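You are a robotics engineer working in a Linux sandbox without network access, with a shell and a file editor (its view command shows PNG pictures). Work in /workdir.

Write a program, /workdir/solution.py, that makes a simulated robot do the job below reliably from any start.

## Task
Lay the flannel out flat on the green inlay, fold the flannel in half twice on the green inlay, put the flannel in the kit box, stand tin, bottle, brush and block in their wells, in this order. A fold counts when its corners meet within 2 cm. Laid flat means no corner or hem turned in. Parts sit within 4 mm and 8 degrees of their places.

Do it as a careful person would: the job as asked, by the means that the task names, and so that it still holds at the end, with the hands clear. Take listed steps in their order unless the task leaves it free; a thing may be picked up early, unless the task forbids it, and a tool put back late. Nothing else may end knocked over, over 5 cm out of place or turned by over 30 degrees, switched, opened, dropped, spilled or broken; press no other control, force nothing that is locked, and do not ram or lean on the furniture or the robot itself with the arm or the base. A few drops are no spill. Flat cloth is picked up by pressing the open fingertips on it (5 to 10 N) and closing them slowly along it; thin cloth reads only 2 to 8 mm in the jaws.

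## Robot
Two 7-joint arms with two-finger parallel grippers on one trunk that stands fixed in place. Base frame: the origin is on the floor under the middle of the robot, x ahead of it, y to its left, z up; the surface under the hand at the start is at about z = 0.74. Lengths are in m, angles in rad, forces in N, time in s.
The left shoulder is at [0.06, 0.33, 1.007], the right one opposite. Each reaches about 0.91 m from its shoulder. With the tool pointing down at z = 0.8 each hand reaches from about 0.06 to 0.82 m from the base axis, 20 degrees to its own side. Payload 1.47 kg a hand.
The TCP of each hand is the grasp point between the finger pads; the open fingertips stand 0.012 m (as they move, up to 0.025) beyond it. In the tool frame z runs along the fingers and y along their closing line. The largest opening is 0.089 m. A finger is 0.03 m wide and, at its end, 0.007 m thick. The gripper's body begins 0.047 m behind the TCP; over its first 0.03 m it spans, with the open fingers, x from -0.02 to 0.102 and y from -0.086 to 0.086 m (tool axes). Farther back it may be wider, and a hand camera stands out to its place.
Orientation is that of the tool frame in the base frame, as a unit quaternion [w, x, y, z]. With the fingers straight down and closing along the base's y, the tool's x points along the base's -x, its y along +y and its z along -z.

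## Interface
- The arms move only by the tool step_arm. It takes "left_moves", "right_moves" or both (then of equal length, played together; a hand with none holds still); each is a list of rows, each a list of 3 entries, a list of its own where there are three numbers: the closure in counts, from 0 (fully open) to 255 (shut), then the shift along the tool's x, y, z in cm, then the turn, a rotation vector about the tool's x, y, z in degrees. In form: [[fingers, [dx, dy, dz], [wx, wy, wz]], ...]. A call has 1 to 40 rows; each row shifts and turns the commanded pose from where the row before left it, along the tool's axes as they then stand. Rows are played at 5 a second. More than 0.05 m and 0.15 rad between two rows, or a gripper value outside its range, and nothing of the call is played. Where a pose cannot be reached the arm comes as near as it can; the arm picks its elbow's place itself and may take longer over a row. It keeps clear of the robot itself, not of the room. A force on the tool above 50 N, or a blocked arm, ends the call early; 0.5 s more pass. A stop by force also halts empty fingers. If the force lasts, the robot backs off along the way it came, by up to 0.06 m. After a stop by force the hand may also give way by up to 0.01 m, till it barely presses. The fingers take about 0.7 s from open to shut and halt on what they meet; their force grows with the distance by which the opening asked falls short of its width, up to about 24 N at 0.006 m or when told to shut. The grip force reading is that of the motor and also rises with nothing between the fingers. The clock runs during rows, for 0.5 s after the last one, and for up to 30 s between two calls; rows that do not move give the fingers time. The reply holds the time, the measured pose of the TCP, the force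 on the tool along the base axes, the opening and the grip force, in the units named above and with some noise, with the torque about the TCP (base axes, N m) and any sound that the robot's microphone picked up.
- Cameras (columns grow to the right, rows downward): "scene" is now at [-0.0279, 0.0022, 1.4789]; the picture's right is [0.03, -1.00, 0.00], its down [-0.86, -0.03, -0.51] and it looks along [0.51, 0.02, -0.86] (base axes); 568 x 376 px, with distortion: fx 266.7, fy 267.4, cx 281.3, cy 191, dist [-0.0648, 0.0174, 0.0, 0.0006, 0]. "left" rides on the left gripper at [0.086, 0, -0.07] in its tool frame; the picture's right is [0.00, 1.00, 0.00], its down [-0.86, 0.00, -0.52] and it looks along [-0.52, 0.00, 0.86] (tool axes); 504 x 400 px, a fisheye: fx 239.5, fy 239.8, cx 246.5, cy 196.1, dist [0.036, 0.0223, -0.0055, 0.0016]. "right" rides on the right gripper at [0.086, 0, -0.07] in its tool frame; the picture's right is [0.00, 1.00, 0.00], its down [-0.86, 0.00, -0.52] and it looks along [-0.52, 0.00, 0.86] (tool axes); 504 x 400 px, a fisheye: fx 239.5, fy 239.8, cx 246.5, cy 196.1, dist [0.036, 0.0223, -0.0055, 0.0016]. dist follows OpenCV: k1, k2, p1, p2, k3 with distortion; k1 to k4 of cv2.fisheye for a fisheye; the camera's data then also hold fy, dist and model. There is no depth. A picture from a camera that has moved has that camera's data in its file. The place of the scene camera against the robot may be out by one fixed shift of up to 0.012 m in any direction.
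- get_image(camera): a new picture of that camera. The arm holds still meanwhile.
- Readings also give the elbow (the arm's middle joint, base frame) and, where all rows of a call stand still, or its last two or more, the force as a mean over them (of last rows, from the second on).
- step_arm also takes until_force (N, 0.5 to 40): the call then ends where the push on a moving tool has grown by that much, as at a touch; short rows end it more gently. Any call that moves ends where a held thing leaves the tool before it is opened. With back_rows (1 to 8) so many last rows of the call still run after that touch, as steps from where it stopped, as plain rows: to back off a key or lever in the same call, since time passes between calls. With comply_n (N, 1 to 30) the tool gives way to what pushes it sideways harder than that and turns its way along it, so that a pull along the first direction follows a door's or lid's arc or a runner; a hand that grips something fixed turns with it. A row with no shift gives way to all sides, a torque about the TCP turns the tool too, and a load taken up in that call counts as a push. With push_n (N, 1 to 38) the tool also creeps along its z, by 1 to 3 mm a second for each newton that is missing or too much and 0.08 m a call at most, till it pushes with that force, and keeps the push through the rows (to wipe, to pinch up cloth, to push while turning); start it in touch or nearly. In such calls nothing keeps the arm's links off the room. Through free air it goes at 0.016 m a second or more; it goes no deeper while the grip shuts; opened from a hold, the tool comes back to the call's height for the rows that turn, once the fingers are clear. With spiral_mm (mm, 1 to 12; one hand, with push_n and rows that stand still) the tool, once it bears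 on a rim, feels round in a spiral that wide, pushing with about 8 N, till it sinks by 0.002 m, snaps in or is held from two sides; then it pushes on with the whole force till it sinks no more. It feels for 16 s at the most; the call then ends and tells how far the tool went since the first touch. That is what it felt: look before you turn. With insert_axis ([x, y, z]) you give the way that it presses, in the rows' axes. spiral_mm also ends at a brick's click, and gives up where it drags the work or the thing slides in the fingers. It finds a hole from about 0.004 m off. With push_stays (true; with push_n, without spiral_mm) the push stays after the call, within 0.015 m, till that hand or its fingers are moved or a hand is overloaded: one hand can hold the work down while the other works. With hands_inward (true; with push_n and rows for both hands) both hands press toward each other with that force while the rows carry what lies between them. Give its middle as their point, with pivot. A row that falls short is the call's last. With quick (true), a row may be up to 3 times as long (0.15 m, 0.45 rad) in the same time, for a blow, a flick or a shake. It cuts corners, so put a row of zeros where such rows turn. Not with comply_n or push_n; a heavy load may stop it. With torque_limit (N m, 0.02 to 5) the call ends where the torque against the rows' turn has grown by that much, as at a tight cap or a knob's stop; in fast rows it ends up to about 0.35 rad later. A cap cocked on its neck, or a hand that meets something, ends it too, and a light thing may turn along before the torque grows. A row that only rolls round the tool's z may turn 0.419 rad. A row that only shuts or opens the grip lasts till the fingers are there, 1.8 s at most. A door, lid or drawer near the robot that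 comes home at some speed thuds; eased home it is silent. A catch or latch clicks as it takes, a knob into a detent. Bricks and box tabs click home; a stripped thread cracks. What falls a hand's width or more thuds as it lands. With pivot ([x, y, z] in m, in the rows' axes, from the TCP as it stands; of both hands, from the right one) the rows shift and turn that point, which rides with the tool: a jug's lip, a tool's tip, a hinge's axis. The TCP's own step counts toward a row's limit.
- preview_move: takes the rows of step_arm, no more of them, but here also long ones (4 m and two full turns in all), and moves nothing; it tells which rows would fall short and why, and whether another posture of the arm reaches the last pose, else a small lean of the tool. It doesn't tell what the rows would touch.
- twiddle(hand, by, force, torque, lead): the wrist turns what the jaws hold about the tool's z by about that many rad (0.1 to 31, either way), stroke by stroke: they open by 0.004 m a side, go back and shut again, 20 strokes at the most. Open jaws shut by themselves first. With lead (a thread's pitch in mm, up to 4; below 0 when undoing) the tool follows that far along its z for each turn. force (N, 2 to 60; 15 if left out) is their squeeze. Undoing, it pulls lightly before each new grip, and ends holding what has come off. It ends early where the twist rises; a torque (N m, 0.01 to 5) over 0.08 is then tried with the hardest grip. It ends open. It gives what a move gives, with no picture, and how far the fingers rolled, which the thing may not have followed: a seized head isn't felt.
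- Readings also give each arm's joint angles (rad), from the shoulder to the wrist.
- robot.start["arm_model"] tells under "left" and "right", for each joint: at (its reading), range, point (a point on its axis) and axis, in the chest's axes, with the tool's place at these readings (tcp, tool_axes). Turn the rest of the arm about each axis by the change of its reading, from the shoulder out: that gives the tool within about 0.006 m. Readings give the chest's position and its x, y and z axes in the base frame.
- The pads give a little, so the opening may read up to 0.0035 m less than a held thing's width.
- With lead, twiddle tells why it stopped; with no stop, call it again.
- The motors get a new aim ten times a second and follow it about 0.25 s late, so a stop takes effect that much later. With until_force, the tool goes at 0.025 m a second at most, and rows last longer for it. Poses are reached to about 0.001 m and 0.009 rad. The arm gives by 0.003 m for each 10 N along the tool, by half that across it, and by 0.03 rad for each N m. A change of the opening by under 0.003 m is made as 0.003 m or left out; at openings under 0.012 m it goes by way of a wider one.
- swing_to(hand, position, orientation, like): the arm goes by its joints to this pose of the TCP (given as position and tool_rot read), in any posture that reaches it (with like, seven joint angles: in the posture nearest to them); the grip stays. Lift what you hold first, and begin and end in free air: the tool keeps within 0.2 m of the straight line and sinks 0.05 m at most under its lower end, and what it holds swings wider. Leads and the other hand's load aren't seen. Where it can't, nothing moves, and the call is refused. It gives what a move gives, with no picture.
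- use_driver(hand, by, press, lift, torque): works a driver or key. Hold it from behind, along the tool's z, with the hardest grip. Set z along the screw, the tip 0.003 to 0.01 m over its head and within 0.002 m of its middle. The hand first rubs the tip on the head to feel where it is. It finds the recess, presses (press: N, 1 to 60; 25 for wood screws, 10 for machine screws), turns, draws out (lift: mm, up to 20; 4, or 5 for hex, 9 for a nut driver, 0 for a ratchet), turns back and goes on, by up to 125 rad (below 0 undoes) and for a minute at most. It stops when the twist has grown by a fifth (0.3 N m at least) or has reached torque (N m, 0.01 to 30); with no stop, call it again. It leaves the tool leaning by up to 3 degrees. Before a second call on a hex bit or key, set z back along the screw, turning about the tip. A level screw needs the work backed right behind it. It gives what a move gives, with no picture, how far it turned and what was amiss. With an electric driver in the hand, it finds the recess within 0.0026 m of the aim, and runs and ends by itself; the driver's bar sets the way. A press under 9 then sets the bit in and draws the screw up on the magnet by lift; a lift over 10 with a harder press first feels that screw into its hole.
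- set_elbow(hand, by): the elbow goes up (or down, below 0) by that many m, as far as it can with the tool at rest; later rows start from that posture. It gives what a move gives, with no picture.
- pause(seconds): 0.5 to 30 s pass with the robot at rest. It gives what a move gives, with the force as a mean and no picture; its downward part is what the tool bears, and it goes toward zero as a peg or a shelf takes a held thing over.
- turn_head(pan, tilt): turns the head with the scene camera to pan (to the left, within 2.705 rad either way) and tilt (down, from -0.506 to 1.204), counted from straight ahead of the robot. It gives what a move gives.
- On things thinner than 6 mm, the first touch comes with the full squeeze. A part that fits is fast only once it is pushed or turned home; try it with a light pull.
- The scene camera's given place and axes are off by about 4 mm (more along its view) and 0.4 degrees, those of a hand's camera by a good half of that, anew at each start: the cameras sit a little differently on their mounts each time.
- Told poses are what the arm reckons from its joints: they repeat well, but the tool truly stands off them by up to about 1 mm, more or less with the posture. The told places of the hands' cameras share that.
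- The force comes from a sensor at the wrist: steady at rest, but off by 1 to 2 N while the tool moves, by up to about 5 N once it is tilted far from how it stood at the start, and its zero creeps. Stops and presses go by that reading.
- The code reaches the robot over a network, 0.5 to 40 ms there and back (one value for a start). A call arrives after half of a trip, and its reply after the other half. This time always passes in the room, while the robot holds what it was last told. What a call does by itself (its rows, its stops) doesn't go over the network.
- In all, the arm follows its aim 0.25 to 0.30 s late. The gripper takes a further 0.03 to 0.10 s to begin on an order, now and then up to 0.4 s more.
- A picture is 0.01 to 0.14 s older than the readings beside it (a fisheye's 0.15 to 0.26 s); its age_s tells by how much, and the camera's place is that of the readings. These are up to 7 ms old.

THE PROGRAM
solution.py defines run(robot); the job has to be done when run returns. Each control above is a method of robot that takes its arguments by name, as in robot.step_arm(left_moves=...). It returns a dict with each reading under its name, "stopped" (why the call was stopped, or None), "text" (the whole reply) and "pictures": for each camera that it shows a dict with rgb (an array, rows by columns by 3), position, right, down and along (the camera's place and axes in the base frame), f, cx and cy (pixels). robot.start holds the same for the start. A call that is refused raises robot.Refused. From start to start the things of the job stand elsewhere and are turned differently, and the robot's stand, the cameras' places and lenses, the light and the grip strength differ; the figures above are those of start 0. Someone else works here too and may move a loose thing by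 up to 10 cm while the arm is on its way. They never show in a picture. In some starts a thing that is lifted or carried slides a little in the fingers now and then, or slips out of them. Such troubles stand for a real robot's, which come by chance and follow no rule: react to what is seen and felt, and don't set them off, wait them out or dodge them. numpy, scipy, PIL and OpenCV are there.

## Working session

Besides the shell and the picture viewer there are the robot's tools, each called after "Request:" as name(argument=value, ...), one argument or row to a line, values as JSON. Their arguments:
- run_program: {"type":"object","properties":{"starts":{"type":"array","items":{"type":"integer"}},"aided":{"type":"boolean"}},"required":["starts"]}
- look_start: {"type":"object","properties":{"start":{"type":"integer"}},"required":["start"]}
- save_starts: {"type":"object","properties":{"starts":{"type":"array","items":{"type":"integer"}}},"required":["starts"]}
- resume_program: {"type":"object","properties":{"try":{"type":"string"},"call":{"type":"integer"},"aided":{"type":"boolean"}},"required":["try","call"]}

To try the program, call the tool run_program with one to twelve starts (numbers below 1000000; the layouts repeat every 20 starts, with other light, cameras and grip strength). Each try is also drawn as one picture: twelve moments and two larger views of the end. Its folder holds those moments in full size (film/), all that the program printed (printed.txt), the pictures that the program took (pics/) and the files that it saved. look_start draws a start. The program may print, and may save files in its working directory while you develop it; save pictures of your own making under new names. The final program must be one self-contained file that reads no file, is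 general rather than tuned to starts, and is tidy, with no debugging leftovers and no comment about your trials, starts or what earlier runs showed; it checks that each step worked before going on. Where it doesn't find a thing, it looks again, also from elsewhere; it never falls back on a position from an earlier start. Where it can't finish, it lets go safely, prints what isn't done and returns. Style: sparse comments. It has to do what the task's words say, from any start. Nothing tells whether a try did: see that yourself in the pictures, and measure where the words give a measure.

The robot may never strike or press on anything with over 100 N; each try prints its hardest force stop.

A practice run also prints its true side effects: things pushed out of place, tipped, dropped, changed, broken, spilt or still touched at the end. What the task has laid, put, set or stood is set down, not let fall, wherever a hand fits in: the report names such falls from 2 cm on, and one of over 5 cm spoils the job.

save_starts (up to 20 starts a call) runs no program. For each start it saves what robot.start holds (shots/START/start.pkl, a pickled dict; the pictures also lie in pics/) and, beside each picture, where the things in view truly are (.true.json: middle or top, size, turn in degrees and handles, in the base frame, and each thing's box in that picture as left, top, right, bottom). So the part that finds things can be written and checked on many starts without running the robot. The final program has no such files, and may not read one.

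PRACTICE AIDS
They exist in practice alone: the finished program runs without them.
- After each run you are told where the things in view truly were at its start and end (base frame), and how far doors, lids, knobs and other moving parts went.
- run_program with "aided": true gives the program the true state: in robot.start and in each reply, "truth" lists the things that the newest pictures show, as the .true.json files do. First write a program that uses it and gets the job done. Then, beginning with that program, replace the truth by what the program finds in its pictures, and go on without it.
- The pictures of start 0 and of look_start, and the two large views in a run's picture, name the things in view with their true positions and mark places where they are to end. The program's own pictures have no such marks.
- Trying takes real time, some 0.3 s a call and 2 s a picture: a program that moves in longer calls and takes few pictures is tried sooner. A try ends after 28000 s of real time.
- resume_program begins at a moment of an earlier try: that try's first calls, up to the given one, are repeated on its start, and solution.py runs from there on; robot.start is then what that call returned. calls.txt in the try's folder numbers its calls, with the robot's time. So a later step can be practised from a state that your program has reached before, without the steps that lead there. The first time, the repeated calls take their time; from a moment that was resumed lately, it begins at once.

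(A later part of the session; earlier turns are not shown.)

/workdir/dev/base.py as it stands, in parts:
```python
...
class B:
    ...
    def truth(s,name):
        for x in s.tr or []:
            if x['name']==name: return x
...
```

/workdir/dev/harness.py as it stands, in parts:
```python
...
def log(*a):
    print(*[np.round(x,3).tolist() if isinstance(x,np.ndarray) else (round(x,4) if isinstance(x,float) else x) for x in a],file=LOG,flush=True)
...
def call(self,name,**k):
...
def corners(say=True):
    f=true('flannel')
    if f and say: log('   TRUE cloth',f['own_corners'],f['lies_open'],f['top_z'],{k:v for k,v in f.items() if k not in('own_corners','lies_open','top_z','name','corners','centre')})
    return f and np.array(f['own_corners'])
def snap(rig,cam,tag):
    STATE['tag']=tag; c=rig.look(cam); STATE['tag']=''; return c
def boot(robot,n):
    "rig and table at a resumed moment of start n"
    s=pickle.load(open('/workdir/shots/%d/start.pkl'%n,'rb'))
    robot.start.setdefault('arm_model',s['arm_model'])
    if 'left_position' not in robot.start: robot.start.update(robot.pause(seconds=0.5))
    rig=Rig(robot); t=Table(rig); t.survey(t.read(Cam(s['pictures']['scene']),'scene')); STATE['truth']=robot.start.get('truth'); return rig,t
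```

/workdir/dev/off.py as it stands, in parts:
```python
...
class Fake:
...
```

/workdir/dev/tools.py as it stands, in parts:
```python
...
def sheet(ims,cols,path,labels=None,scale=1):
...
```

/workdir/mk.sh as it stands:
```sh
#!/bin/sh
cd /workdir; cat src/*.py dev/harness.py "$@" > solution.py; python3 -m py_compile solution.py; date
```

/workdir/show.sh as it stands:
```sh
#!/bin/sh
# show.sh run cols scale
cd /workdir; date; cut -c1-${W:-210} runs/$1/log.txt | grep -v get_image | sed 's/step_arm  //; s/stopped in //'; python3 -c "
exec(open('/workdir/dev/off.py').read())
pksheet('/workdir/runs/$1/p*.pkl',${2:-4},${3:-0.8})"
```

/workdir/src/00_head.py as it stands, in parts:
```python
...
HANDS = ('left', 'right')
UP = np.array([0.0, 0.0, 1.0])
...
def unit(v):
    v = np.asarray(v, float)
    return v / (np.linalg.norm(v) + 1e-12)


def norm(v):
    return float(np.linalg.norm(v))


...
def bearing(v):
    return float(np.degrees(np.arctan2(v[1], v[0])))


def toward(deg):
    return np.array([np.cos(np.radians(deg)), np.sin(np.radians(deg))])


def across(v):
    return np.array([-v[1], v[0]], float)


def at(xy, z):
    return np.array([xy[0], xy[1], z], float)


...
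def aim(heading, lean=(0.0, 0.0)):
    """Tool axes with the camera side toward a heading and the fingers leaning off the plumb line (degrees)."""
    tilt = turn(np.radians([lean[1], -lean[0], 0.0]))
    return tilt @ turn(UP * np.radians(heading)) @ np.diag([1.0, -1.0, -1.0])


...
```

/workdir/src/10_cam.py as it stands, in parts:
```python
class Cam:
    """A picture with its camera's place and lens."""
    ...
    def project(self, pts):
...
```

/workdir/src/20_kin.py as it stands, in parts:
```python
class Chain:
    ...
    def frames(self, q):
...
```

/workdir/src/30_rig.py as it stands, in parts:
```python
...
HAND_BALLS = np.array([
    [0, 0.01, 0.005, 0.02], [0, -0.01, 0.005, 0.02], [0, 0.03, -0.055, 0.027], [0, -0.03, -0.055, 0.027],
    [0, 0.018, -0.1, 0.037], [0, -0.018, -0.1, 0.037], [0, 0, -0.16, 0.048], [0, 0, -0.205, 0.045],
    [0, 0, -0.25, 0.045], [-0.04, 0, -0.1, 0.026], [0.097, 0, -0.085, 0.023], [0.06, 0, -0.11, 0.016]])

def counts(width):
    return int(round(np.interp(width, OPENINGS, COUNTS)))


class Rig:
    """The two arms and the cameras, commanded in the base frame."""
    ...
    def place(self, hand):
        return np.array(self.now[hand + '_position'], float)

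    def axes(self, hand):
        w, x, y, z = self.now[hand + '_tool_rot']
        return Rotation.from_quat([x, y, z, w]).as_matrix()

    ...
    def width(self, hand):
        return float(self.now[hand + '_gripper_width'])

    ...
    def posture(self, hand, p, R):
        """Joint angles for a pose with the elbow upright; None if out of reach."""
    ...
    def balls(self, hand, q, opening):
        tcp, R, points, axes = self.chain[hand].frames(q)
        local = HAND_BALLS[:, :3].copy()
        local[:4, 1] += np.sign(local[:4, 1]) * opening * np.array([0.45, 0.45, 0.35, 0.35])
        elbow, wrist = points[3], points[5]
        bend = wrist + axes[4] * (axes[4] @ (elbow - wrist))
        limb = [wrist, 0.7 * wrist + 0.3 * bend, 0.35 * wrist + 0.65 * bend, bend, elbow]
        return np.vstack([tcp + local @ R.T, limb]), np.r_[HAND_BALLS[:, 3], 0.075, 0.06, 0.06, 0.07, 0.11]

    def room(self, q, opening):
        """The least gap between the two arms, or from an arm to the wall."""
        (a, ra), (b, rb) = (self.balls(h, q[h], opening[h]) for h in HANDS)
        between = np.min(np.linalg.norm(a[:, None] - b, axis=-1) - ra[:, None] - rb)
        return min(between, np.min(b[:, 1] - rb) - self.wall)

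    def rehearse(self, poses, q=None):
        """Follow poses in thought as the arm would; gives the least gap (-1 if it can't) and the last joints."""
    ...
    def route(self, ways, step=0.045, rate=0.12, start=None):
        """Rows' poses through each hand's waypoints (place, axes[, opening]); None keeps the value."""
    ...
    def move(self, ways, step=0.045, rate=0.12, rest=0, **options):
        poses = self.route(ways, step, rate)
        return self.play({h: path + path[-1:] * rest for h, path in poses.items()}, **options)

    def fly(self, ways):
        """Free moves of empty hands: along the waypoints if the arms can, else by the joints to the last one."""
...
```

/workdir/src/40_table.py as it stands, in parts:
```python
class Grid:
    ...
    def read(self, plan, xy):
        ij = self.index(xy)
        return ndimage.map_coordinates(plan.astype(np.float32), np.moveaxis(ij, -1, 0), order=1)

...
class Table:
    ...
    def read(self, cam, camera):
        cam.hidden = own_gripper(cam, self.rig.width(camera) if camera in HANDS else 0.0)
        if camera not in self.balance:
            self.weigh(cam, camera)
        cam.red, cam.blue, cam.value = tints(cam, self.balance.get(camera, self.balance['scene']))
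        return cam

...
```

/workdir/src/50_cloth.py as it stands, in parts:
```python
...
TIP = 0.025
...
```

View /tmp/a.png

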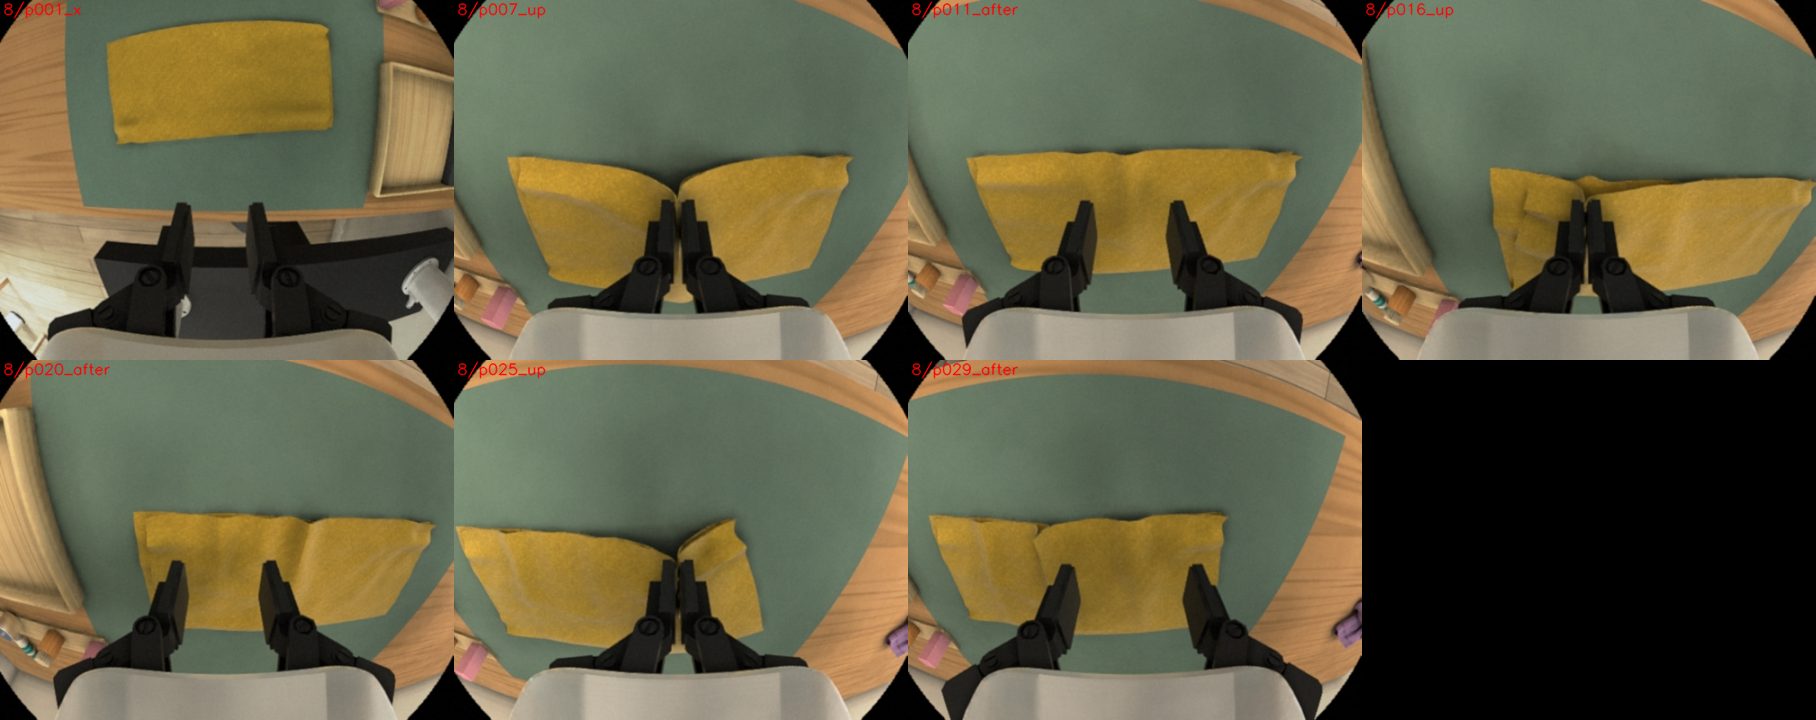

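```bash
cd /workdir
cat > dev/e11.py <<'E'
def run(robot):
    rig,t=boot(robot,8); G=t.mid; T=t.z; W=0.04
    def overview(tag):
        p=at(G+[-0.16,0],T+0.22); q=at(G+[-0.1,-0.27],T+0.24)
        rig.fly({'left':[(p,aim(0,(13,0)),0.03)],'right':[(q,aim(0),0.03)]}); snap(rig,'left',tag); return corners()
    def pinch(P,R,F=10):
        todo=list(P)
        for n in range(3):
            rig.move({h:[(at(P[h],T+0.04),R[h],W),(at(P[h],T+0.028),None)] for h in todo},step=0.03)
            rig.call('step_arm',push_n=F,**{h+'_moves':[[counts(w),[0,0,0],[0,0,0]] for w in [W]*2+[0.031,0.022,0.0135,0,0]] for h in todo})
            for h in todo: rig.opening[h]=0.0
            rig.move({h:[(rig.place(h)+UP*0.025,None)] for h in todo},rest=3)
            log('PINCH',{h:rig.width(h) for h in todo}); corners()
            todo=[h for h in todo if rig.width(h)<0.0026]
            if not todo: return
            rig.move({h:[(at(P[h],T+0.028),R[h])] for h in todo},step=0.012)
            rig.call('step_arm',push_n=6,**{h+'_moves':[[counts(w),[0,0,0],[0,0,0]] for w in [0.0]+list(np.linspace(0.014,W+0.004,4))+[W+0.004]] for h in todo})
            for h in todo: rig.opening[h]=W+0.004
            rig.move({h:[(rig.place(h)+UP*0.02,None)] for h in todo})
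    def lay(P,R,d,tag,T):
        rig.move({h:[(at(P[h]-d*0.07,T+0.19),R[h])] for h in P},step=0.025,rest=1); corners(); snap(rig,'scene',tag+'up')
        rig.move({h:[(at(P[h]+d*(u-0.07),T+z),None) for u,z,r in [(0.03,0.15,0),(0.10,0.085,0.3),(0.145,0.05,0.7),(0.165,0.032,1)]] for h in P},step=0.025); corners(); snap(rig,'right',tag+'laid')
        end={h:rig.place(h) for h in P}
        rig.move({h:[(None,None,0.016),(None,None),(rig.place(h)+at(d*0.0,0.06),None)] for h in P}); snap(rig,'right',tag+'free'); corners()
        return end
    snap(rig,'left','x'); C=corners()[:,:2]
    a,b=(C[1]+C[2])/2,(C[0]+C[3])/2; e=unit(a-b); d=-across(e); m=(a+b)/2
    P={'right':m+d*0.009,'left':m+d*(0.152-0.009)}; R={'right':aim(bearing(-d)),'left':aim(bearing(d))}
    ways={h:[(at(P[h]+e*s*0.1,T+0.15),R[h],W),(at(P[h],T+0.09),R[h])] for h,s in (('left',1),('right',-1))}
    log('gap',rig.rehearse(rig.route(ways))[0]); rig.fly(ways)
    pinch(P,R)
    rig.move({h:[(at(P[h],T+0.10),None)] for h in P},step=0.025)
    end=lay(P,R,-e,'f2',T)
    P={h:end[h][:2] for h in P}
    pinch(P,R)
    B=np.array([0.423,-0.146]); ax=toward(93); d2=-across(ax); s=norm(P['left']-P['right'])/2
    Q={'left':B+ax*s-d2*0.02,'right':B-ax*s-d2*0.02}; R2={'left':aim(93),'right':aim(-87)}
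    mid=(P['left']+P['right'])/2; L=[]
    for u in np.linspace(0,1,7):
        ang=bearing(d)+u*(93-bearing(d)); c=mid+(B-d2*0.09-mid)*u
        L.append({'left':(at(c+toward(ang)*s,T+0.23),aim(ang)),'right':(at(c-toward(ang)*s,T+0.23),aim(ang+180))})
    ways={h:[(at(P[h]+e*0.06,T+0.14),None)]+[w[h] for w in L] for h in P}; log('gap',rig.rehearse(rig.route(ways))[0])
    rig.move(ways,step=0.025); corners()
    lay(Q,R2,d2,'box',T+0.006)
    rig.fly({'left':[(at(G+[-0.1,0.1],T+0.25),aim(0))]}); rig.fly({'right':[(at(B+[-0.05,0],T+0.2),aim(0))]}); snap(rig,'right','end'); corners()
E
./mk.sh dev/e11.py
```

```text
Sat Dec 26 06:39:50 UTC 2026
```

Request:
resume_program(
  try="012_start8",
  call=67,
  aided=true,
)

```text
start 8: the program ran to its end; ended at 239 s after 59 calls; force stops 3, the hardest at 60 N; side effects: none; picture: runs/014_start8/film.png
truly, at the start (base frame, m): flannel middle [0.505, 0.189, 0.755], its own corners [[0.61, 0.185, 0.741], [0.507, 0.177, 0.741], [0.357, 0.114, 0.741], [0.549, 0.271, 0.741]], 30% lying open; green inlay top [0.52, 0.2, 0.74], turned -90.0 degrees; kit box top [0.423, -0.146, 0.746], turned -177.0 degrees; kit box middle [0.425, -0.179, 0.755], turned -177.0 degrees; polish tin middle [0.626, -0.235, 0.763], turned 130.0 degrees; cleaner bottle middle [0.721, -0.258, 0.751], turned -88.0 degrees; round brush middle [0.633, -0.134, 0.773], turned -20.0 degrees; buffing block middle [0.63, -0.048, 0.776], turned 11.0 degrees; small goods board middle [0.644, -0.16, 0.743], turned -88.0 degrees
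truly, at the end (base frame, m): flannel middle [0.319, -0.077, 0.765], its own corners [[0.385, -0.103, 0.747], [0.359, -0.114, 0.747], [0.386, -0.141, 0.747], [0.368, -0.052, 0.751]], 19% lying open; green inlay top [0.52, 0.2, 0.74], turned -90.0 degrees; kit box top [0.423, -0.146, 0.746], turned -177.0 degrees; kit box middle [0.425, -0.179, 0.755], turned -177.0 degrees; polish tin middle [0.626, -0.235, 0.763], turned 130.0 degrees; round brush middle [0.633, -0.134, 0.773], turned -20.0 degrees; buffing block middle [0.63, -0.048, 0.776], turned 11.0 degrees; small goods board middle [0.644, -0.16, 0.743], turned -88.0 degrees
```

```bash
cd /workdir && W=330 ./show.sh 014_start8 4 0.9
```

```text
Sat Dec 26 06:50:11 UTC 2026
   TRUE cloth [[0.416, 0.04, 0.741], [0.39, 0.353, 0.744], [0.389, 0.36, 0.748], [0.412, 0.05, 0.744]] 0.5 0.753 {}
gap -0.0507
# 2 swing_to  t=132.4 (2)   l [0.5443, 0.2126, 0.8291] F[-0.1, -0.1, -0.5] w0.0304/0.0
# 3 swing_to REFUSED it found no way there; nothing moved
# 4 swing_to REFUSED it found no way there; nothing moved
# 5 t=133.9 (1)   l [0.5441, 0.2125, 0.8296] F[-0.1, 0.1, 0.0] w0.0404/0.1 r [0.43, -0.0669, 0.98] F[0.2, 0.0, 0.2] w0.0404/0.0
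# 6 t=141.4 (11)   l [0.5438, 0.2126, 0.7694] F[-0.2, 0.1, 0.1] w0.0404/0.0 r [0.4116, 0.2023, 0.7685] F[-0.2, -0.1, 0.3] w0.0404/0.1
# 7 t=148.9 (41)   l [0.5451, 0.2107, 0.7663] F[-1.1, 0.2, 9.5] w0.0024/7.2 r [0.4133, 0.2035, 0.7664] F[0.3, -1.7, 9.9] w0.004/6.1
# 8 t=150.3 (10)   l [0.5429, 0.212, 0.7859] F[0.0, -0.1, -0.1] w0.002/7.5 r [0.4118, 0.2021, 0.784] F[0.1, -0.1, -0.3] w0.0036/4.5
   SHORT {'right': 0.008, 'left': 0.006} ["left joints allow a turn about the tool's z of: [4.189, 0.0]", "right joints allow a turn about the tool's z of: [5.585, -1.222]"] [0.583, 0.866, 0.56, 1.435, -0.511, 0.984, -1.948] [-0.717, 0.663, 1.014, 2.082, -0.777, 0.838, 0.848]
PINCH {'right': 0.0036, 'left': 0.002}
   TRUE cloth [[0.405, 0.064, 0.741], [0.392, 0.339, 0.741], [0.392, 0.342, 0.748], [0.404, 0.075, 0.744]] 0.44 0.777 {}
# 9 t=151.4 (6)   l [0.545, 0.2125, 0.7677] F[-0.7, -0.1, 0.1] w0.002/7.1
# 10 t=154.0 (14)   l [0.5454, 0.2116, 0.7651] F[-1.6, 0.0, 6.5] w0.044/0.3
# 11 t=154.9 (4)   l [0.5449, 0.2119, 0.7821] F[0.1, -0.1, -0.2] w0.0436/0.0
# 12 t=155.9 (4)   l [0.5439, 0.2122, 0.7677] F[0.1, -0.2, -0.2] w0.0408/0.1
# 13 t=163.3 (41)   l [0.546, 0.21, 0.7663] F[-1.2, 0.2, 11.4] w0.0036/2.7
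# 14 t=164.7 (9)   l [0.5444, 0.2118, 0.7857] F[-0.1, -0.2, -0.2] w0.0016/27.9
   SHORT {'left': 0.006} ["left joints allow a turn about the tool's z of: [4.189, 0.0]"] [-0.689, 0.644, 0.986, 2.08, -0.752, 0.826, 0.833]
PINCH {'left': 0.0016}
   TRUE cloth [[0.404, 0.064, 0.741], [0.392, 0.339, 0.741], [0.393, 0.341, 0.749], [0.402, 0.074, 0.744]] 0.44 0.773 {}
# 15 t=165.6 (6)   l [0.5443, 0.2114, 0.7685] F[0.4, 0.0, 2.3] w0.0016/28.3
# 16 t=168.2 (12)   l [0.5443, 0.2115, 0.7649] F[-0.3, 0.0, 6.6] w0.0448/0.1
# 17 t=169.1 (4)   l [0.5433, 0.2119, 0.7819] F[0.1, -0.4, -0.3] w0.0444/0.2
# 18 t=170.1 (4)   l [0.5452, 0.2117, 0.768] F[-0.1, -0.2, -0.2] w0.0404/0.0
# 19 t=173.1 (16)   l [0.5467, 0.2113, 0.7661] F[-0.4, 0.6, 9.5] w0.0024/28.3
# 20 t=174.5 (9)   l [0.5447, 0.2124, 0.7859] F[-0.2, 0.0, -0.4] w0.0024/28.3
   SHORT {'left': 0.006} ["left joints allow a turn about the tool's z of: [4.189, 0.0]"] [-0.703, 0.653, 0.995, 2.079, -0.757, 0.826, 0.831]
PINCH {'left': 0.0024}
   TRUE cloth [[0.402, 0.065, 0.741], [0.392, 0.338, 0.742], [0.394, 0.34, 0.75], [0.4, 0.076, 0.744]] 0.44 0.774 {}
# 21 t=175.4 (6)   l [0.5443, 0.2115, 0.7676] F[-0.3, -0.3, 0.1] w0.0024/27.7
# 22 t=178.0 (15)   l [0.5447, 0.2108, 0.765] F[-1.4, 0.4, 6.9] w0.0444/0.4
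# 23 t=178.9 (5)   l [0.5442, 0.2117, 0.7822] F[0.2, 0.1, -0.2] w0.044/0.0
# 24 t=180.1 (8)   l [0.5436, 0.2117, 0.8403] F[0.2, -0.4, 0.2] w0.044/0.1 r [0.4109, 0.2008, 0.8393] F[-0.1, -0.2, -0.5] w0.0036/4.4
# 25 t=183.2 (18)   l [0.5394, 0.2814, 0.9297] F[0.3, 0.1, 0.1] w0.044/0.0 r [0.4057, 0.2716, 0.9306] F[0.2, 0.0, -0.2] w0.0036/4.6
   TRUE cloth [[0.362, 0.27, 0.768], [0.365, 0.298, 0.773], [0.361, 0.307, 0.778], [0.377, 0.222, 0.787]] 0.11 0.918 {}
# 27 t=187.0 (30)   l [0.5529, 0.1184, 0.7725] F[0.1, -0.2, -0.1] w0.044/0.2 r [0.4179, 0.1069, 0.7714] F[0.2, 0.2, 0.3] w0.0036/4.0
   TRUE cloth [[0.384, 0.176, 0.743], [0.381, 0.224, 0.741], [0.37, 0.224, 0.741], [0.399, 0.16, 0.74]] 0.19 0.772 {}
# 29 t=188.8 (7)   l [0.552, 0.118, 0.833] F[0.1, -0.1, 0.0] w0.016/0.0 r [0.4175, 0.1065, 0.8323] F[-0.1, -0.1, -0.2] w0.0164/0.1
   TRUE cloth [[0.384, 0.177, 0.744], [0.38, 0.224, 0.741], [0.368, 0.225, 0.741], [0.397, 0.161, 0.74]] 0.2 0.772 {}
# 31 t=190.0 (4)   l [0.5528, 0.1183, 0.7678] F[0.1, -0.2, -0.3] w0.0404/0.1 r [0.4176, 0.1069, 0.7674] F[0.1, 0.0, 0.6] w0.0408/0.2
# 32 t=193.2 (26)   l [0.5546, 0.1184, 0.7644] F[0.2, 3.1, 11.1] w0.0/22.0 r [0.4192, 0.1096, 0.7673] F[-0.1, 0.2, 10.4] w0.0036/28.0
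# 33 t=194.5 (11)   l [0.5526, 0.1183, 0.7837] F[0.1, -0.3, -0.2] w0.0/22.7 r [0.4176, 0.1072, 0.7859] F[-0.1, 0.0, -0.2] w0.0032/28.1
   SHORT {'right': 0.007, 'left': 0.006} ["left joints allow a turn about the tool's z of: [4.189, -2.094]", "right joints allow a turn about the tool's z of: [5.934, -1.222]"] [0.353, 0.649, 0.604, 1.82, -0.485, 0.822, -2.018] [-0.63, 1.077, 1.281, 1.881, -1.154, 1.175, 1.175]
PINCH {'right': 0.0032, 'left': 0.0}
   TRUE cloth [[0.379, 0.164, 0.743], [0.382, 0.214, 0.74], [0.366, 0.21, 0.741], [0.397, 0.148, 0.74]] 0.19 0.786 {}
# 34 t=195.5 (5)   l [0.5526, 0.1184, 0.7672] F[0.0, -0.1, -0.2] w0.0/22.5
# 35 t=198.1 (11)   l [0.5535, 0.1179, 0.7637] F[-0.7, -0.1, 5.2] w0.044/0.0
# 36 t=198.9 (4)   l [0.5526, 0.1183, 0.7798] F[0.1, 0.2, 0.0] w0.0436/0.0
   SHORT {'left': 0.004} ["left joints allow a turn about the tool's z of: [4.189, -2.094]"] [-0.62, 1.066, 1.262, 1.881, -1.145, 1.161, 1.171]
# 37 t=199.8 (5)   l [0.5531, 0.1181, 0.7692] F[0.3, -0.2, -0.1] w0.0408/0.1
# 38 t=201.8 (10) row 4 (left hand): the held thing left the tool; the commanded pose is now the measured one  l [0.5543, 0.1185, 0.7654] F[-0.2, -0.1, 1.0] w0.0224/0.0
# 39 t=203.2 (7)   l [0.5545, 0.1178, 0.7905] F[0.2, -0.2, 0.1] w0.0/23.3
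PINCH {'left': 0.0}
   TRUE cloth [[0.379, 0.164, 0.743], [0.382, 0.214, 0.74], [0.366, 0.21, 0.741], [0.397, 0.148, 0.74]] 0.19 0.786 {}
# 40 t=204.2 (5)   l [0.5525, 0.1188, 0.7679] F[0.5, -0.4, 0.0] w0.0/22.9
# 41 t=207.0 (15)   l [0.5536, 0.1175, 0.7635] F[0.0, 0.2, 5.4] w0.0448/0.0
# 42 t=207.7 (4)   l [0.5524, 0.1189, 0.7805] F[0.3, -0.2, -0.1] w0.0448/0.1
# 43 t=208.9 (6)   l [0.5529, 0.1183, 0.7679] F[0.0, -0.2, -0.2] w0.0408/0.0
# 44 t=212.6 (21)   l [0.5538, 0.1181, 0.7643] F[-1.4, 2.8, 9.9] w0.0/21.4
# 45 t=213.4 (4) row 3 (left hand): the held thing left the tool; the commanded pose is now the measured one  l [0.5527, 0.1189, 0.7844] F[0.1, 0.0, 0.0] w0.0/21.8
PINCH {'left': 0.0}
   TRUE cloth [[0.379, 0.164, 0.743], [0.382, 0.214, 0.74], [0.366, 0.21, 0.741], [0.397, 0.148, 0.74]] 0.19 0.786 {}
# 46 t=214.4 (5)   l [0.5526, 0.1187, 0.7677] F[-0.1, -0.1, 0.0] w0.0/21.0
# 47 t=216.3 (11)   l [0.5533, 0.1175, 0.7636] F[-0.2, -0.3, 5.8] w0.0444/0.0
# 48 t=217.1 (5)   l [0.5525, 0.1187, 0.7797] F[0.2, 0.1, -0.1] w0.0444/0.0
   SHORT {'left': 0.004} ["left joints allow a turn about the tool's z of: [4.189, -2.094]"] [-0.604, 1.018, 1.222, 1.888, -1.103, 1.117, 1.154]
gap -0.0326
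# 49 t=225.8 (56)   l [0.4765, 0.0483, 0.9709] F[5.9, -5.9, 0.0] w0.0444/0.0 r [0.3683, -0.0365, 0.9693] F[-5.7, 5.8, -0.2] w0.0032/28.0
# 50 t=228.1 (16) row 10 (left hand): the force on the tool passed its limit at 56 N (the readings are from after the ['stops so far: 1, the hardest at 56 N'] l [0.4722, 0.0416, 0.977] F[-0.9, -0.2, 0.1] w0.0444/0.1 r [0.342, -0.0074, 0.9682] F[0.3, 0.8, 0.0] w0.0032/27.8
   TRUE cloth [[0.39, 0.007, 0.828], [0.382, -0.013, 0.821], [0.396, -0.015, 0.83], [0.371, 0.031, 0.833]] 0.1 0.969 {}
# 51 t=229.7 (13) row 6 (left hand): the force on the tool passed its limit at 52 N (the readings are from after the  ['stops so far: 2, the hardest at 56 N'] l [0.4463, 0.0109, 0.9734] F[0.9, 2.6, -0.6] w0.0444/0.1 r [0.3203, -0.0349, 0.9584] F[-1.8, 4.0, 0.8] w0.0032/28.4
   TRUE cloth [[0.372, -0.043, 0.812], [0.356, -0.062, 0.811], [0.381, -0.077, 0.828], [0.352, -0.015, 0.816]] 0.11 0.96 {}
# 53 t=231.2 (11) row 5 (left hand): the force on the tool passed its limit at 60 N (the readings are from after the  ['stops so far: 3, the hardest at 60 N'] l [0.4235, -0.0357, 0.9516] F[0.0, -1.8, -0.6] w0.0444/0.2 r [0.3274, -0.1012, 0.9284] F[0.1, 0.0, -0.9] w0.0032/27.5
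   TRUE cloth [[0.399, -0.1, 0.795], [0.383, -0.099, 0.786], [0.4, -0.103, 0.8], [0.39, -0.074, 0.798]] 0.11 0.932 {}
# 55 t=232.8 (10)  ['stops so far: 3, the hardest at 60 N'] l [0.4249, -0.0327, 1.0121] F[2.2, -0.1, -0.3] w0.0164/0.0 r [0.3273, -0.0992, 0.9889] F[-2.3, 0.1, -0.1] w0.0164/0.0
   TRUE cloth [[0.385, -0.103, 0.747], [0.359, -0.114, 0.747], [0.386, -0.141, 0.747], [0.368, -0.052, 0.751]] 0.19 0.792 {}
# 57 swing_to  t=236.9 (6)  ['stops so far: 3, the hardest at 60 N'] l [0.4299, 0.3034, 0.9905] F[0.2, -0.1, -0.1] w0.0164/0.0
# 58 swing_to  t=238.8 (3)  ['stops so far: 3, the hardest at 60 N'] r [0.3731, -0.1462, 0.9396] F[0.0, 0.0, 0.1] w0.0164/0.1
   TRUE cloth [[0.385, -0.103, 0.747], [0.359, -0.114, 0.747], [0.386, -0.141, 0.747], [0.368, -0.052, 0.751]] 0.19 0.792 {}
```

View /tmp/a.png

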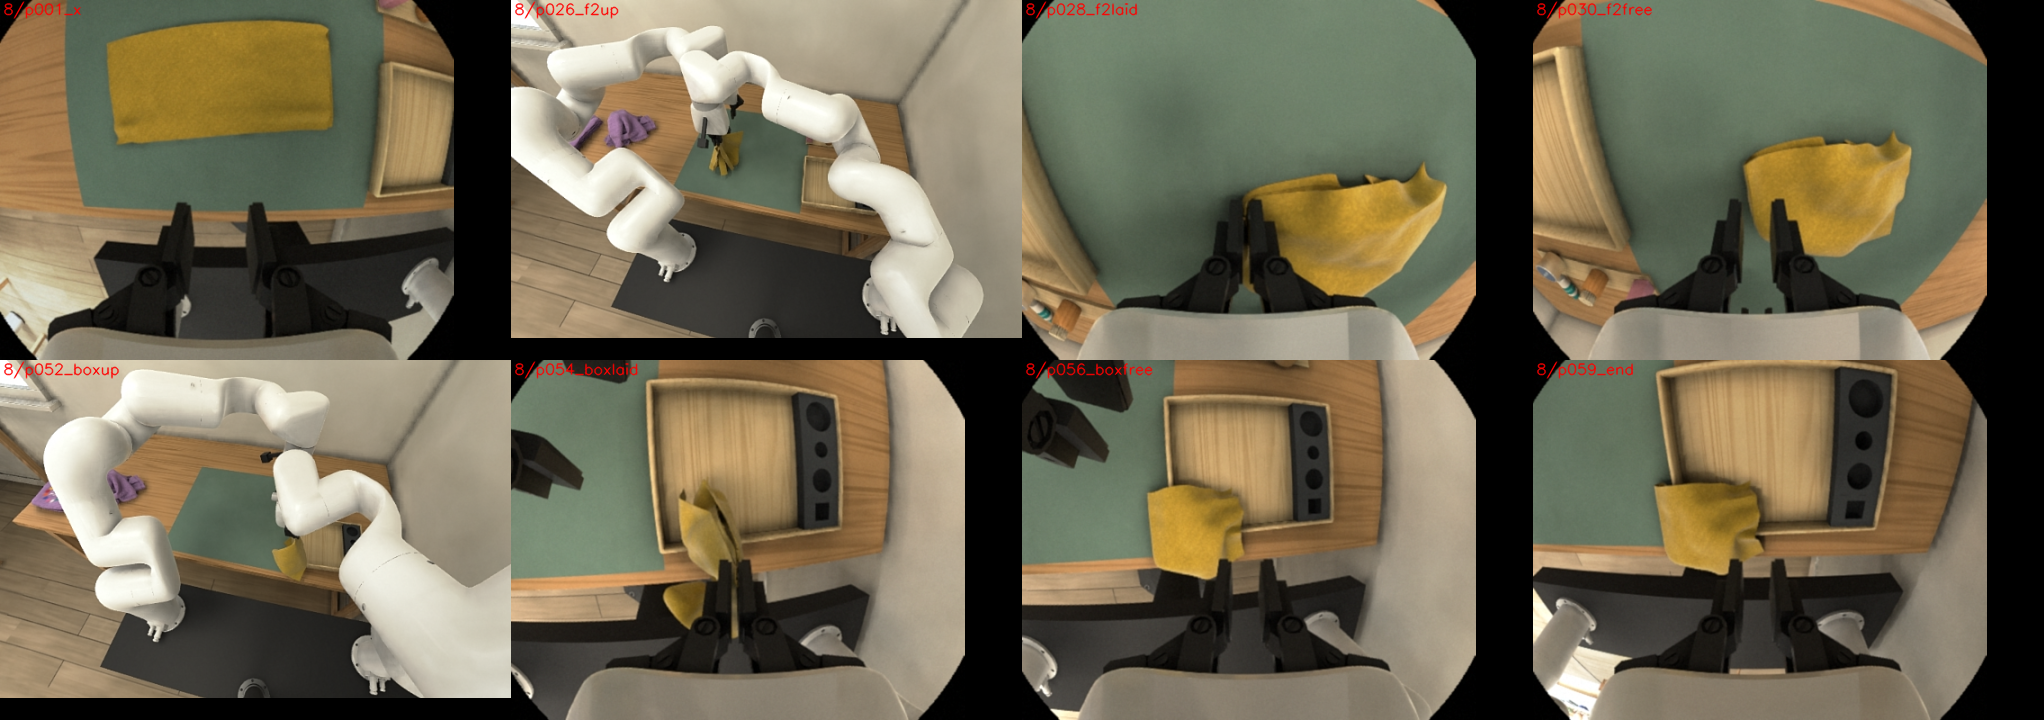

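```bash
cd /workdir && cat > /tmp/v.py <<'E'
exec(open('/workdir/dev/off.py').read())
ims=[]
F=['014_start8/p026_f2up','014_start8/p052_boxup','012_start8/p006_f1up','008_start8/p009_taut','012_start8/p018_f2up','007_start8/p010_taut']
rig=Rig(Fake(8))
for f in F:
    d=pickle.load(open('/workdir/runs/%s.pkl'%f,'rb')); c=Cam(d['pic']); im=cv2.resize(c.rgb[:300,60:500,::-1],None,fx=1.6,fy=1.6,interpolation=cv2.INTER_CUBIC)
    for h in HANDS:
        q=np.array(d['last'][h+'_joint angles']); b,r=rig.balls(h,q,0.0)
        tcp,R,P,A=rig.chain[h].frames(q)
        for p,x in list(zip(b,r))[6:]:
            u=(c.project(p)-[60,0])*1.6; z=(p-c.pos)@c.rot[:,2]
            cv2.circle(im,tuple(u.astype(int)),int(1.6*c.f[0]*x/z),(0,0,255) if h=='left' else (255,0,0),1)
        u=((c.project(np.array([P[5],P[5]+A[5]*0.08]))-[60,0])*1.6).astype(int); cv2.arrowedLine(im,tuple(u[0]),tuple(u[1]),(0,160,0),2)
    ims.append(im)
sheet(ims,3,'/tmp/a.png')
for h in HANDS:
    ch=rig.chain[h]; tcp,R,P,A=ch.frames(np.zeros(7)); print(h,np.round(P,3).tolist(),np.round(A,2).tolist(),np.round(tcp,3))
E
python3 /tmp/v.py
```

```text
left [[0.06, 0.33, 1.007], [0.06, 0.33, 1.007], [0.06, 0.33, 1.3], [0.112, 0.33, 1.3], [0.035, 0.33, 1.642], [0.035, 0.33, 1.642], [-0.041, 0.33, 1.739]] [[0.0, 0.0, -1.0], [-0.0, 1.0, 0.0], [-0.0, 0.0, -1.0], [-0.0, 1.0, 0.0], [-0.0, -0.0, -1.0], [-0.0, 1.0, -0.0], [-0.0, -0.0, -1.0]] [-0.041  0.33   1.889]
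right [[0.06, -0.33, 1.007], [0.06, -0.33, 1.007], [0.06, -0.33, 1.3], [0.113, -0.33, 1.3], [0.035, -0.33, 1.642], [0.035, -0.33, 1.642], [-0.041, -0.33, 1.739]] [[0.0, 0.0, 1.0], [-0.0, 1.0, 0.0], [0.0, 0.0, 1.0], [-0.0, 1.0, -0.0], [-0.0, 0.0, 1.0], [-0.0, 1.0, -0.0], [-0.0, 0.0, 1.0]] [-0.041 -0.33   1.889]
```

View /tmp/a.png

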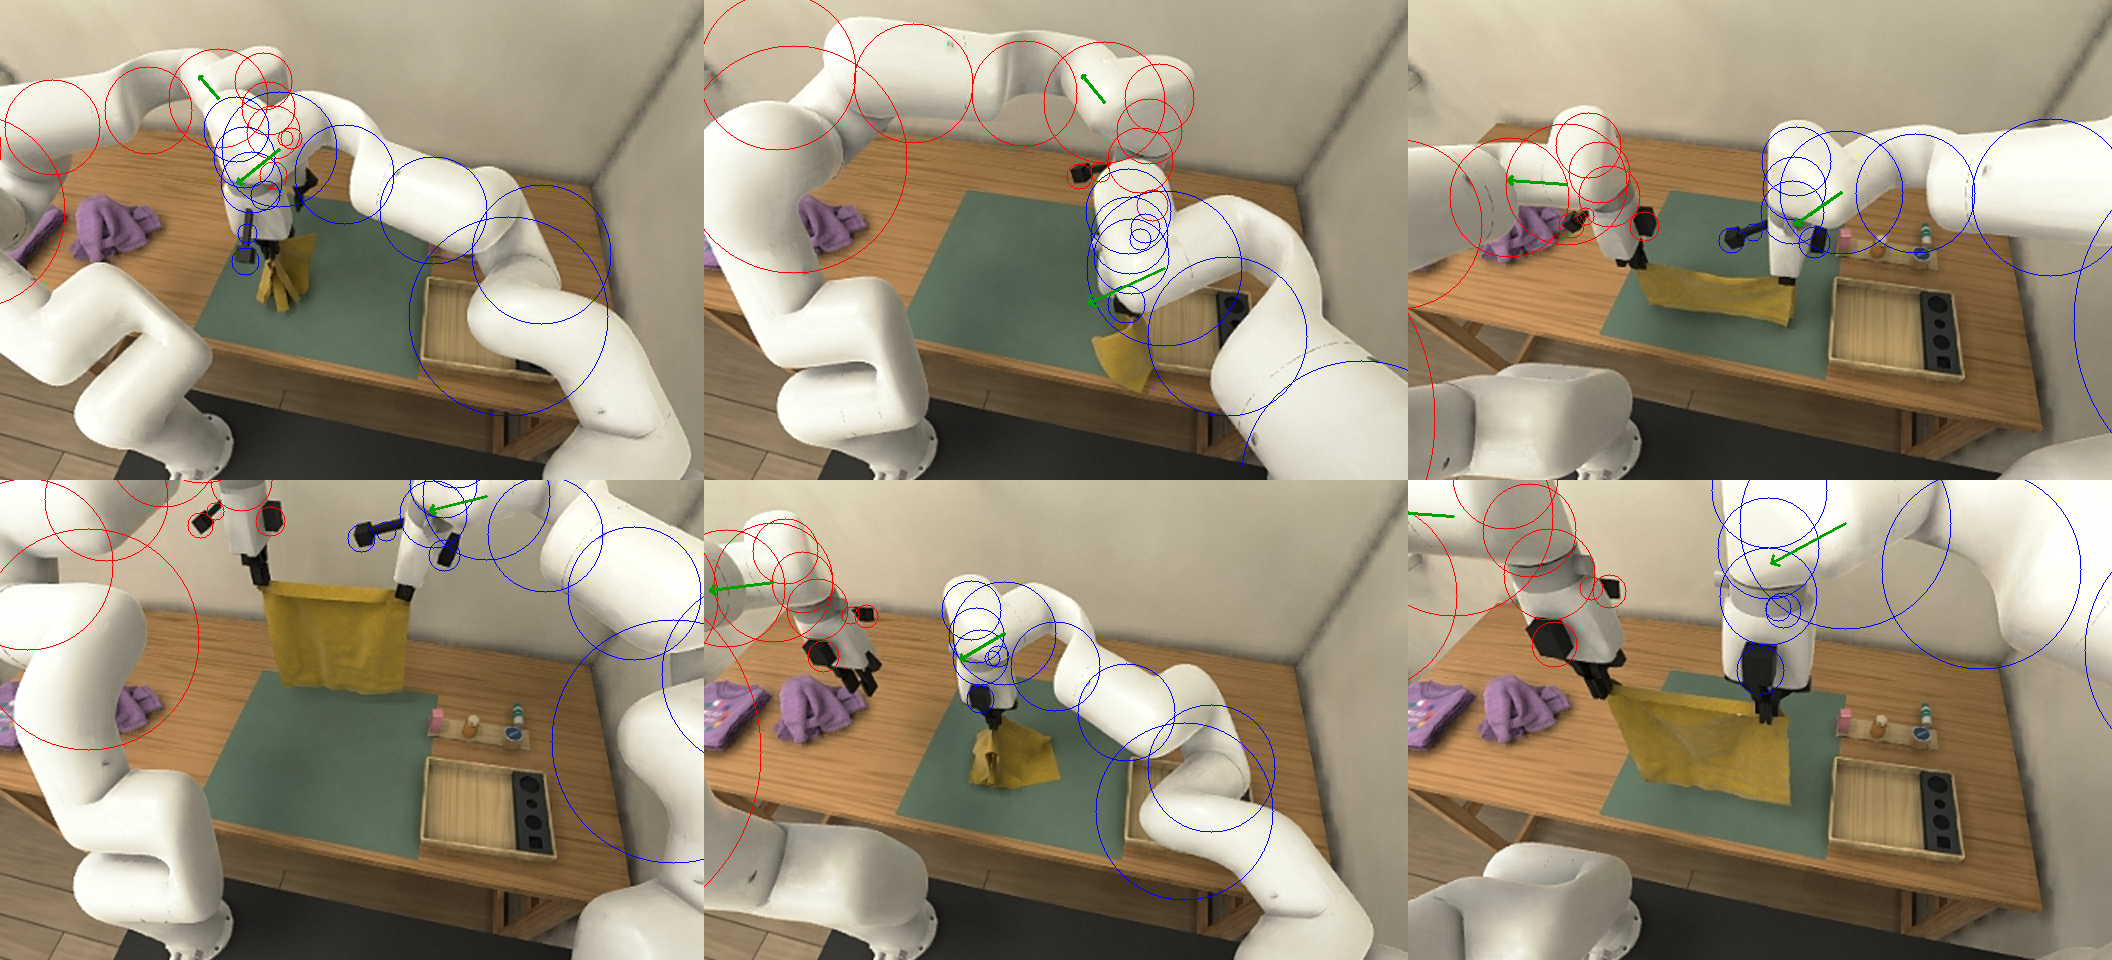

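```bash
cd /workdir && python3 - <<'E'
s=open('src/30_rig.py').read()
s=s.replace("[0, 0, -0.25, 0.045],","[0, 0, -0.255, 0.047],")
s=s.replace("""        limb = [wrist, 0.7 * wrist + 0.3 * bend, 0.35 * wrist + 0.65 * bend, bend, elbow]
        return np.vstack([tcp + local @ R.T, limb]), np.r_[HAND_BALLS[:, 3], 0.075, 0.06, 0.06, 0.07, 0.11]""",
"""        fore, yoke = bend - wrist, wrist - 0.055 * axes[5]
        limb = [wrist, yoke, yoke + 0.2 * fore, wrist + 0.45 * fore, wrist + 0.7 * fore, bend, elbow]
        return np.vstack([tcp + local @ R.T, limb]), np.r_[HAND_BALLS[:, 3], 0.05, 0.047, 0.042, 0.058, 0.058, 0.07, 0.11]""")
open('src/30_rig.py','w').write(s)
E
cat > /tmp/v.py <<'E'
exec(open('/workdir/dev/off.py').read())
rig=Rig(Fake(8)); T=0.74
def gap(c,ang,ll,lr,z=0.03,s=0.068):
    e=toward(ang); q={}
    for h,sg,l in (('left',1,ll),('right',-1,lr)):
        R=aim(bearing(e*sg),-e*sg*l); q[h]=rig.posture(h,at(c+e*sg*s,T+z)-0.025*(R[:,2]+UP),R)
        if q[h] is None: return np.nan
    return rig.room(q,{h:0.04 for h in HANDS})
for c in [(0.40,0.05),(0.40,0.2),(0.50,0.05),(0.55,0.2)]:
    for ang in (0,45,90,135,180):
        print(c,ang,[round(gap(np.array(c),ang,a,b),3) for a,b in [(0,0),(8,8),(12,12),(16,0),(0,16),(24,0),(0,24)]])
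for i in range(20):
    t=truth(i); print(i,t['green inlay']['top'][:2],t['kit box top']['top'][:2],t['kit box top']['yaw'],round(norm(np.array(t['kit box top']['top'][:2])-[0.06,0.33]),2))
E
python3 /tmp/v.py
```

```text
(0.4, 0.05) 0 [np.float64(-0.051), np.float64(0.015), np.float64(0.044), np.float64(0.012), np.float64(0.004), np.float64(0.043), np.float64(0.002)]
(0.4, 0.05) 45 [nan, nan, np.float64(0.058), nan, np.float64(0.04), nan, np.float64(0.058)]
(0.4, 0.05) 90 [np.float64(0.004), np.float64(0.04), np.float64(0.058), np.float64(0.04), np.float64(0.04), np.float64(0.058), np.float64(0.058)]
(0.4, 0.05) 135 [nan, np.float64(0.04), np.float64(0.058), np.float64(0.04), nan, nan, nan]
(0.4, 0.05) 180 [np.float64(-0.001), np.float64(0.04), np.float64(0.058), np.float64(0.04), np.float64(0.04), np.float64(0.058), np.float64(0.058)]
(0.4, 0.2) 0 [np.float64(-0.038), np.float64(0.015), np.float64(0.035), np.float64(0.022), np.float64(-0.005), np.float64(0.044), np.float64(0.007)]
(0.4, 0.2) 45 [np.float64(-0.034), np.float64(0.028), np.float64(0.058), np.float64(0.027), np.float64(0.035), np.float64(0.058), np.float64(0.058)]
(0.4, 0.2) 90 [np.float64(0.004), np.float64(0.04), np.float64(0.058), np.float64(0.04), np.float64(0.04), np.float64(0.058), np.float64(0.058)]
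(0.4, 0.2) 135 [np.float64(0.004), np.float64(0.04), np.float64(0.058), np.float64(0.04), np.float64(0.04), np.float64(0.058), np.float64(0.058)]
(0.4, 0.2) 180 [np.float64(0.004), np.float64(0.04), np.float64(0.058), np.float64(0.04), np.float64(0.04), np.float64(0.058), nan]
(0.5, 0.05) 0 [np.float64(-0.049), np.float64(0.003), np.float64(0.037), np.float64(-0.002), np.float64(0.007), np.float64(0.021), np.float64(0.017)]
(0.5, 0.05) 45 [nan, nan, np.float64(0.058), nan, np.float64(0.04), nan, nan]
(0.5, 0.05) 90 [np.float64(0.004), np.float64(0.04), np.float64(0.058), np.float64(0.04), np.float64(0.04), np.float64(0.058), np.float64(0.058)]
(0.5, 0.05) 135 [np.float64(0.004), np.float64(0.04), np.float64(0.058), np.float64(0.04), np.float64(0.04), np.float64(0.058), np.float64(0.058)]
(0.5, 0.05) 180 [np.float64(-0.009), np.float64(0.04), np.float64(0.056), np.float64(0.04), np.float64(0.032), np.float64(0.058), nan]
(0.55, 0.2) 0 [np.float64(-0.039), np.float64(0.008), np.float64(0.023), np.float64(-0.003), np.float64(0.012), np.float64(-0.01), np.float64(0.02)]
(0.55, 0.2) 45 [nan, nan, nan, nan, nan, nan, np.float64(0.058)]
(0.55, 0.2) 90 [np.float64(0.004), np.float64(0.04), np.float64(0.058), np.float64(0.04), np.float64(0.04), np.float64(0.058), np.float64(0.058)]
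(0.55, 0.2) 135 [np.float64(0.004), nan, nan, np.float64(0.04), nan, np.float64(0.058), nan]
(0.55, 0.2) 180 [nan, nan, nan, nan, nan, nan, nan]
0 [0.47, 0.1] [0.343, -0.265] -109.0 0.66
1 [0.47, 0.15] [0.419, -0.174] 92.0 0.62
2 [0.52, 0.05] [0.391, -0.314] -89.0 0.72
3 [0.47, 0.15] [0.366, -0.334] -25.0 0.73
4 [0.47, 0.1] [0.363, -0.247] 176.0 0.65
5 [0.57, 0.05] [0.436, -0.372] -89.0 0.8
6 [0.62, 0.2] [0.543, -0.209] 5.0 0.72
7 [0.47, 0.15] [0.402, -0.146] 175.0 0.59
8 [0.52, 0.2] [0.423, -0.146] -177.0 0.6
9 [0.52, 0.2] [0.442, -0.126] -167.0 0.59
10 [0.52, 0.15] [0.39, -0.259] -88.0 0.68
11 [0.47, 0.15] [0.402, -0.179] 168.0 0.61
12 [0.47, 0.15] [0.371, -0.123] 167.0 0.55
13 [0.47, 0.2] [0.413, -0.137] 97.0 0.59
14 [0.52, 0.2] [0.444, -0.111] 163.0 0.58
15 [0.52, 0.1] [0.437, -0.35] -10.0 0.78
16 [0.57, 0.15] [0.467, -0.308] -17.0 0.76
17 [0.47, 0.15] [0.411, -0.145] 177.0 0.59
18 [0.47, 0.15] [0.354, -0.216] -81.0 0.62
19 [0.52, 0.15] [0.414, -0.166] -85.0 0.61
```

```bash
cd /workdir && cat > dev/e11.py <<'E'
def run(robot):
    rig,t=boot(robot,8); G=t.mid; T=t.z; W=0.04
    def tcp(xy,z,R): return at(xy,T+z)-TIP*R[:,2]-0.015*R[:,0]*np.clip(-R[2,0]*12,-1,1)
    def pinch(P,R,need,F=10):
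        todo=list(P)
        for n in range(3):
            rig.move({h:[(tcp(P[h],0.02,R[h]),R[h],W),(tcp(P[h],0.003,R[h]),None)] for h in todo},step=0.03)
            rig.call('step_arm',push_n=F,**{h+'_moves':[[counts(w),[0,0,0],[0,0,0]] for w in [W]*2+[0.031,0.022,0.0135,0,0]] for h in todo})
            for h in todo: rig.opening[h]=0.0
            rig.move({h:[(rig.place(h)+UP*0.025,None)] for h in todo},rest=3)
            log('PINCH',{h:rig.width(h) for h in todo}); corners()
            todo=[h for h in todo if rig.width(h)<need[h]]
            if not todo or n==2: return
            rig.move({h:[(tcp(P[h],0.003,R[h]),R[h])] for h in todo},step=0.012)
            rig.call('step_arm',push_n=6,**{h+'_moves':[[counts(w),[0,0,0],[0,0,0]] for w in [0.0]+list(np.linspace(0.014,W+0.004,4))+[W+0.004]] for h in todo})
            for h in todo: rig.opening[h]=W+0.004
            rig.move({h:[(rig.place(h)+UP*0.02,None)] for h in todo})
    def lay(P,R,d,tag,dz=0):
        rig.move({h:[(tcp(P[h]-d*0.07,0.165+dz,R[h]),R[h])] for h in P},step=0.025,rest=1); corners(); snap(rig,'scene',tag+'up')
        rig.move({h:[(tcp(P[h]+d*(u-0.07),z+dz,R[h]),None) for u,z in [(0.03,0.125),(0.10,0.06),(0.145,0.025),(0.165,0.007)]] for h in P},step=0.025); corners(); snap(rig,'right',tag+'laid')
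        rig.move({h:[(None,None,0.016),(None,None),(rig.place(h)-rig.axes(h)[:,2]*0.06,None)] for h in P}); snap(rig,'right',tag+'free'); corners()
        return {h:P[h]+d*0.095 for h in P}
    snap(rig,'left','x'); C=corners()[:,:2]
    a,b=(C[1]+C[2])/2,(C[0]+C[3])/2; e=unit(a-b); d=-across(e); m=(a+b)/2
    P={'right':m+d*0.005,'left':m+d*(0.152-0.007)}; R={'right':aim(bearing(-d),d*12),'left':aim(bearing(d),-d*12)}
    for h in ('right','left'):
        ways={h:[(tcp(P[h]+e*(0.1 if h=='left' else -0.1),0.15,R[h]),R[h],W),(tcp(P[h],0.07,R[h]),R[h])]}
        if h=='right': ways['left']=[(at(G+[0,0.25],T+0.2),aim(0))]*2
        log('gap',rig.rehearse(rig.route(ways))[0]); rig.fly(ways)
    pinch(P,R,{'right':0.0026,'left':0.0012})
    rig.move({h:[(tcp(P[h],0.08,R[h]),None)] for h in P},step=0.025)
    end=lay(P,R,-e,'f2')
    p=at(G+[-0.12,0],T+0.2); q=at(G+[-0.1,-0.3],T+0.24)
    rig.fly({'left':[(at(G+[0,0.25],T+0.2),aim(0))],'right':[(q,aim(0),0.03)]}); rig.fly({'left':[(p,aim(0,(13,0)),0.03)]}); snap(rig,'left','f2'); corners()
    rig.fly({'left':[(at(G+[0,0.25],T+0.2),aim(0))]})
    P={'right':(end['left']+end['right'])/2}; R={'right':aim(bearing(d))}
    rig.fly({'right':[(tcp(P['right'],0.08,R['right']),R['right'],W)]})
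    pinch(P,R,{'right':0.0026})
    B=np.array([0.423,-0.146]); d2=toward(-87); R={'right':aim(3)}
    rig.move({'right':[(tcp(P['right']+e*0.05,0.12,R['right']),None),(tcp(P['right']+e*0.05,0.2,R['right']),None),(tcp(B-d2*0.09,0.2,R['right']),R['right'])]},step=0.025); corners()
    lay({'right':B-d2*0.02},R,d2,'box',0.006)
    rig.fly({'right':[(at(B+[-0.05,0],T+0.2),aim(0))]}); snap(rig,'right','end'); corners()
E
./mk.sh dev/e11.py
```

```text
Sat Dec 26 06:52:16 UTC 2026
```

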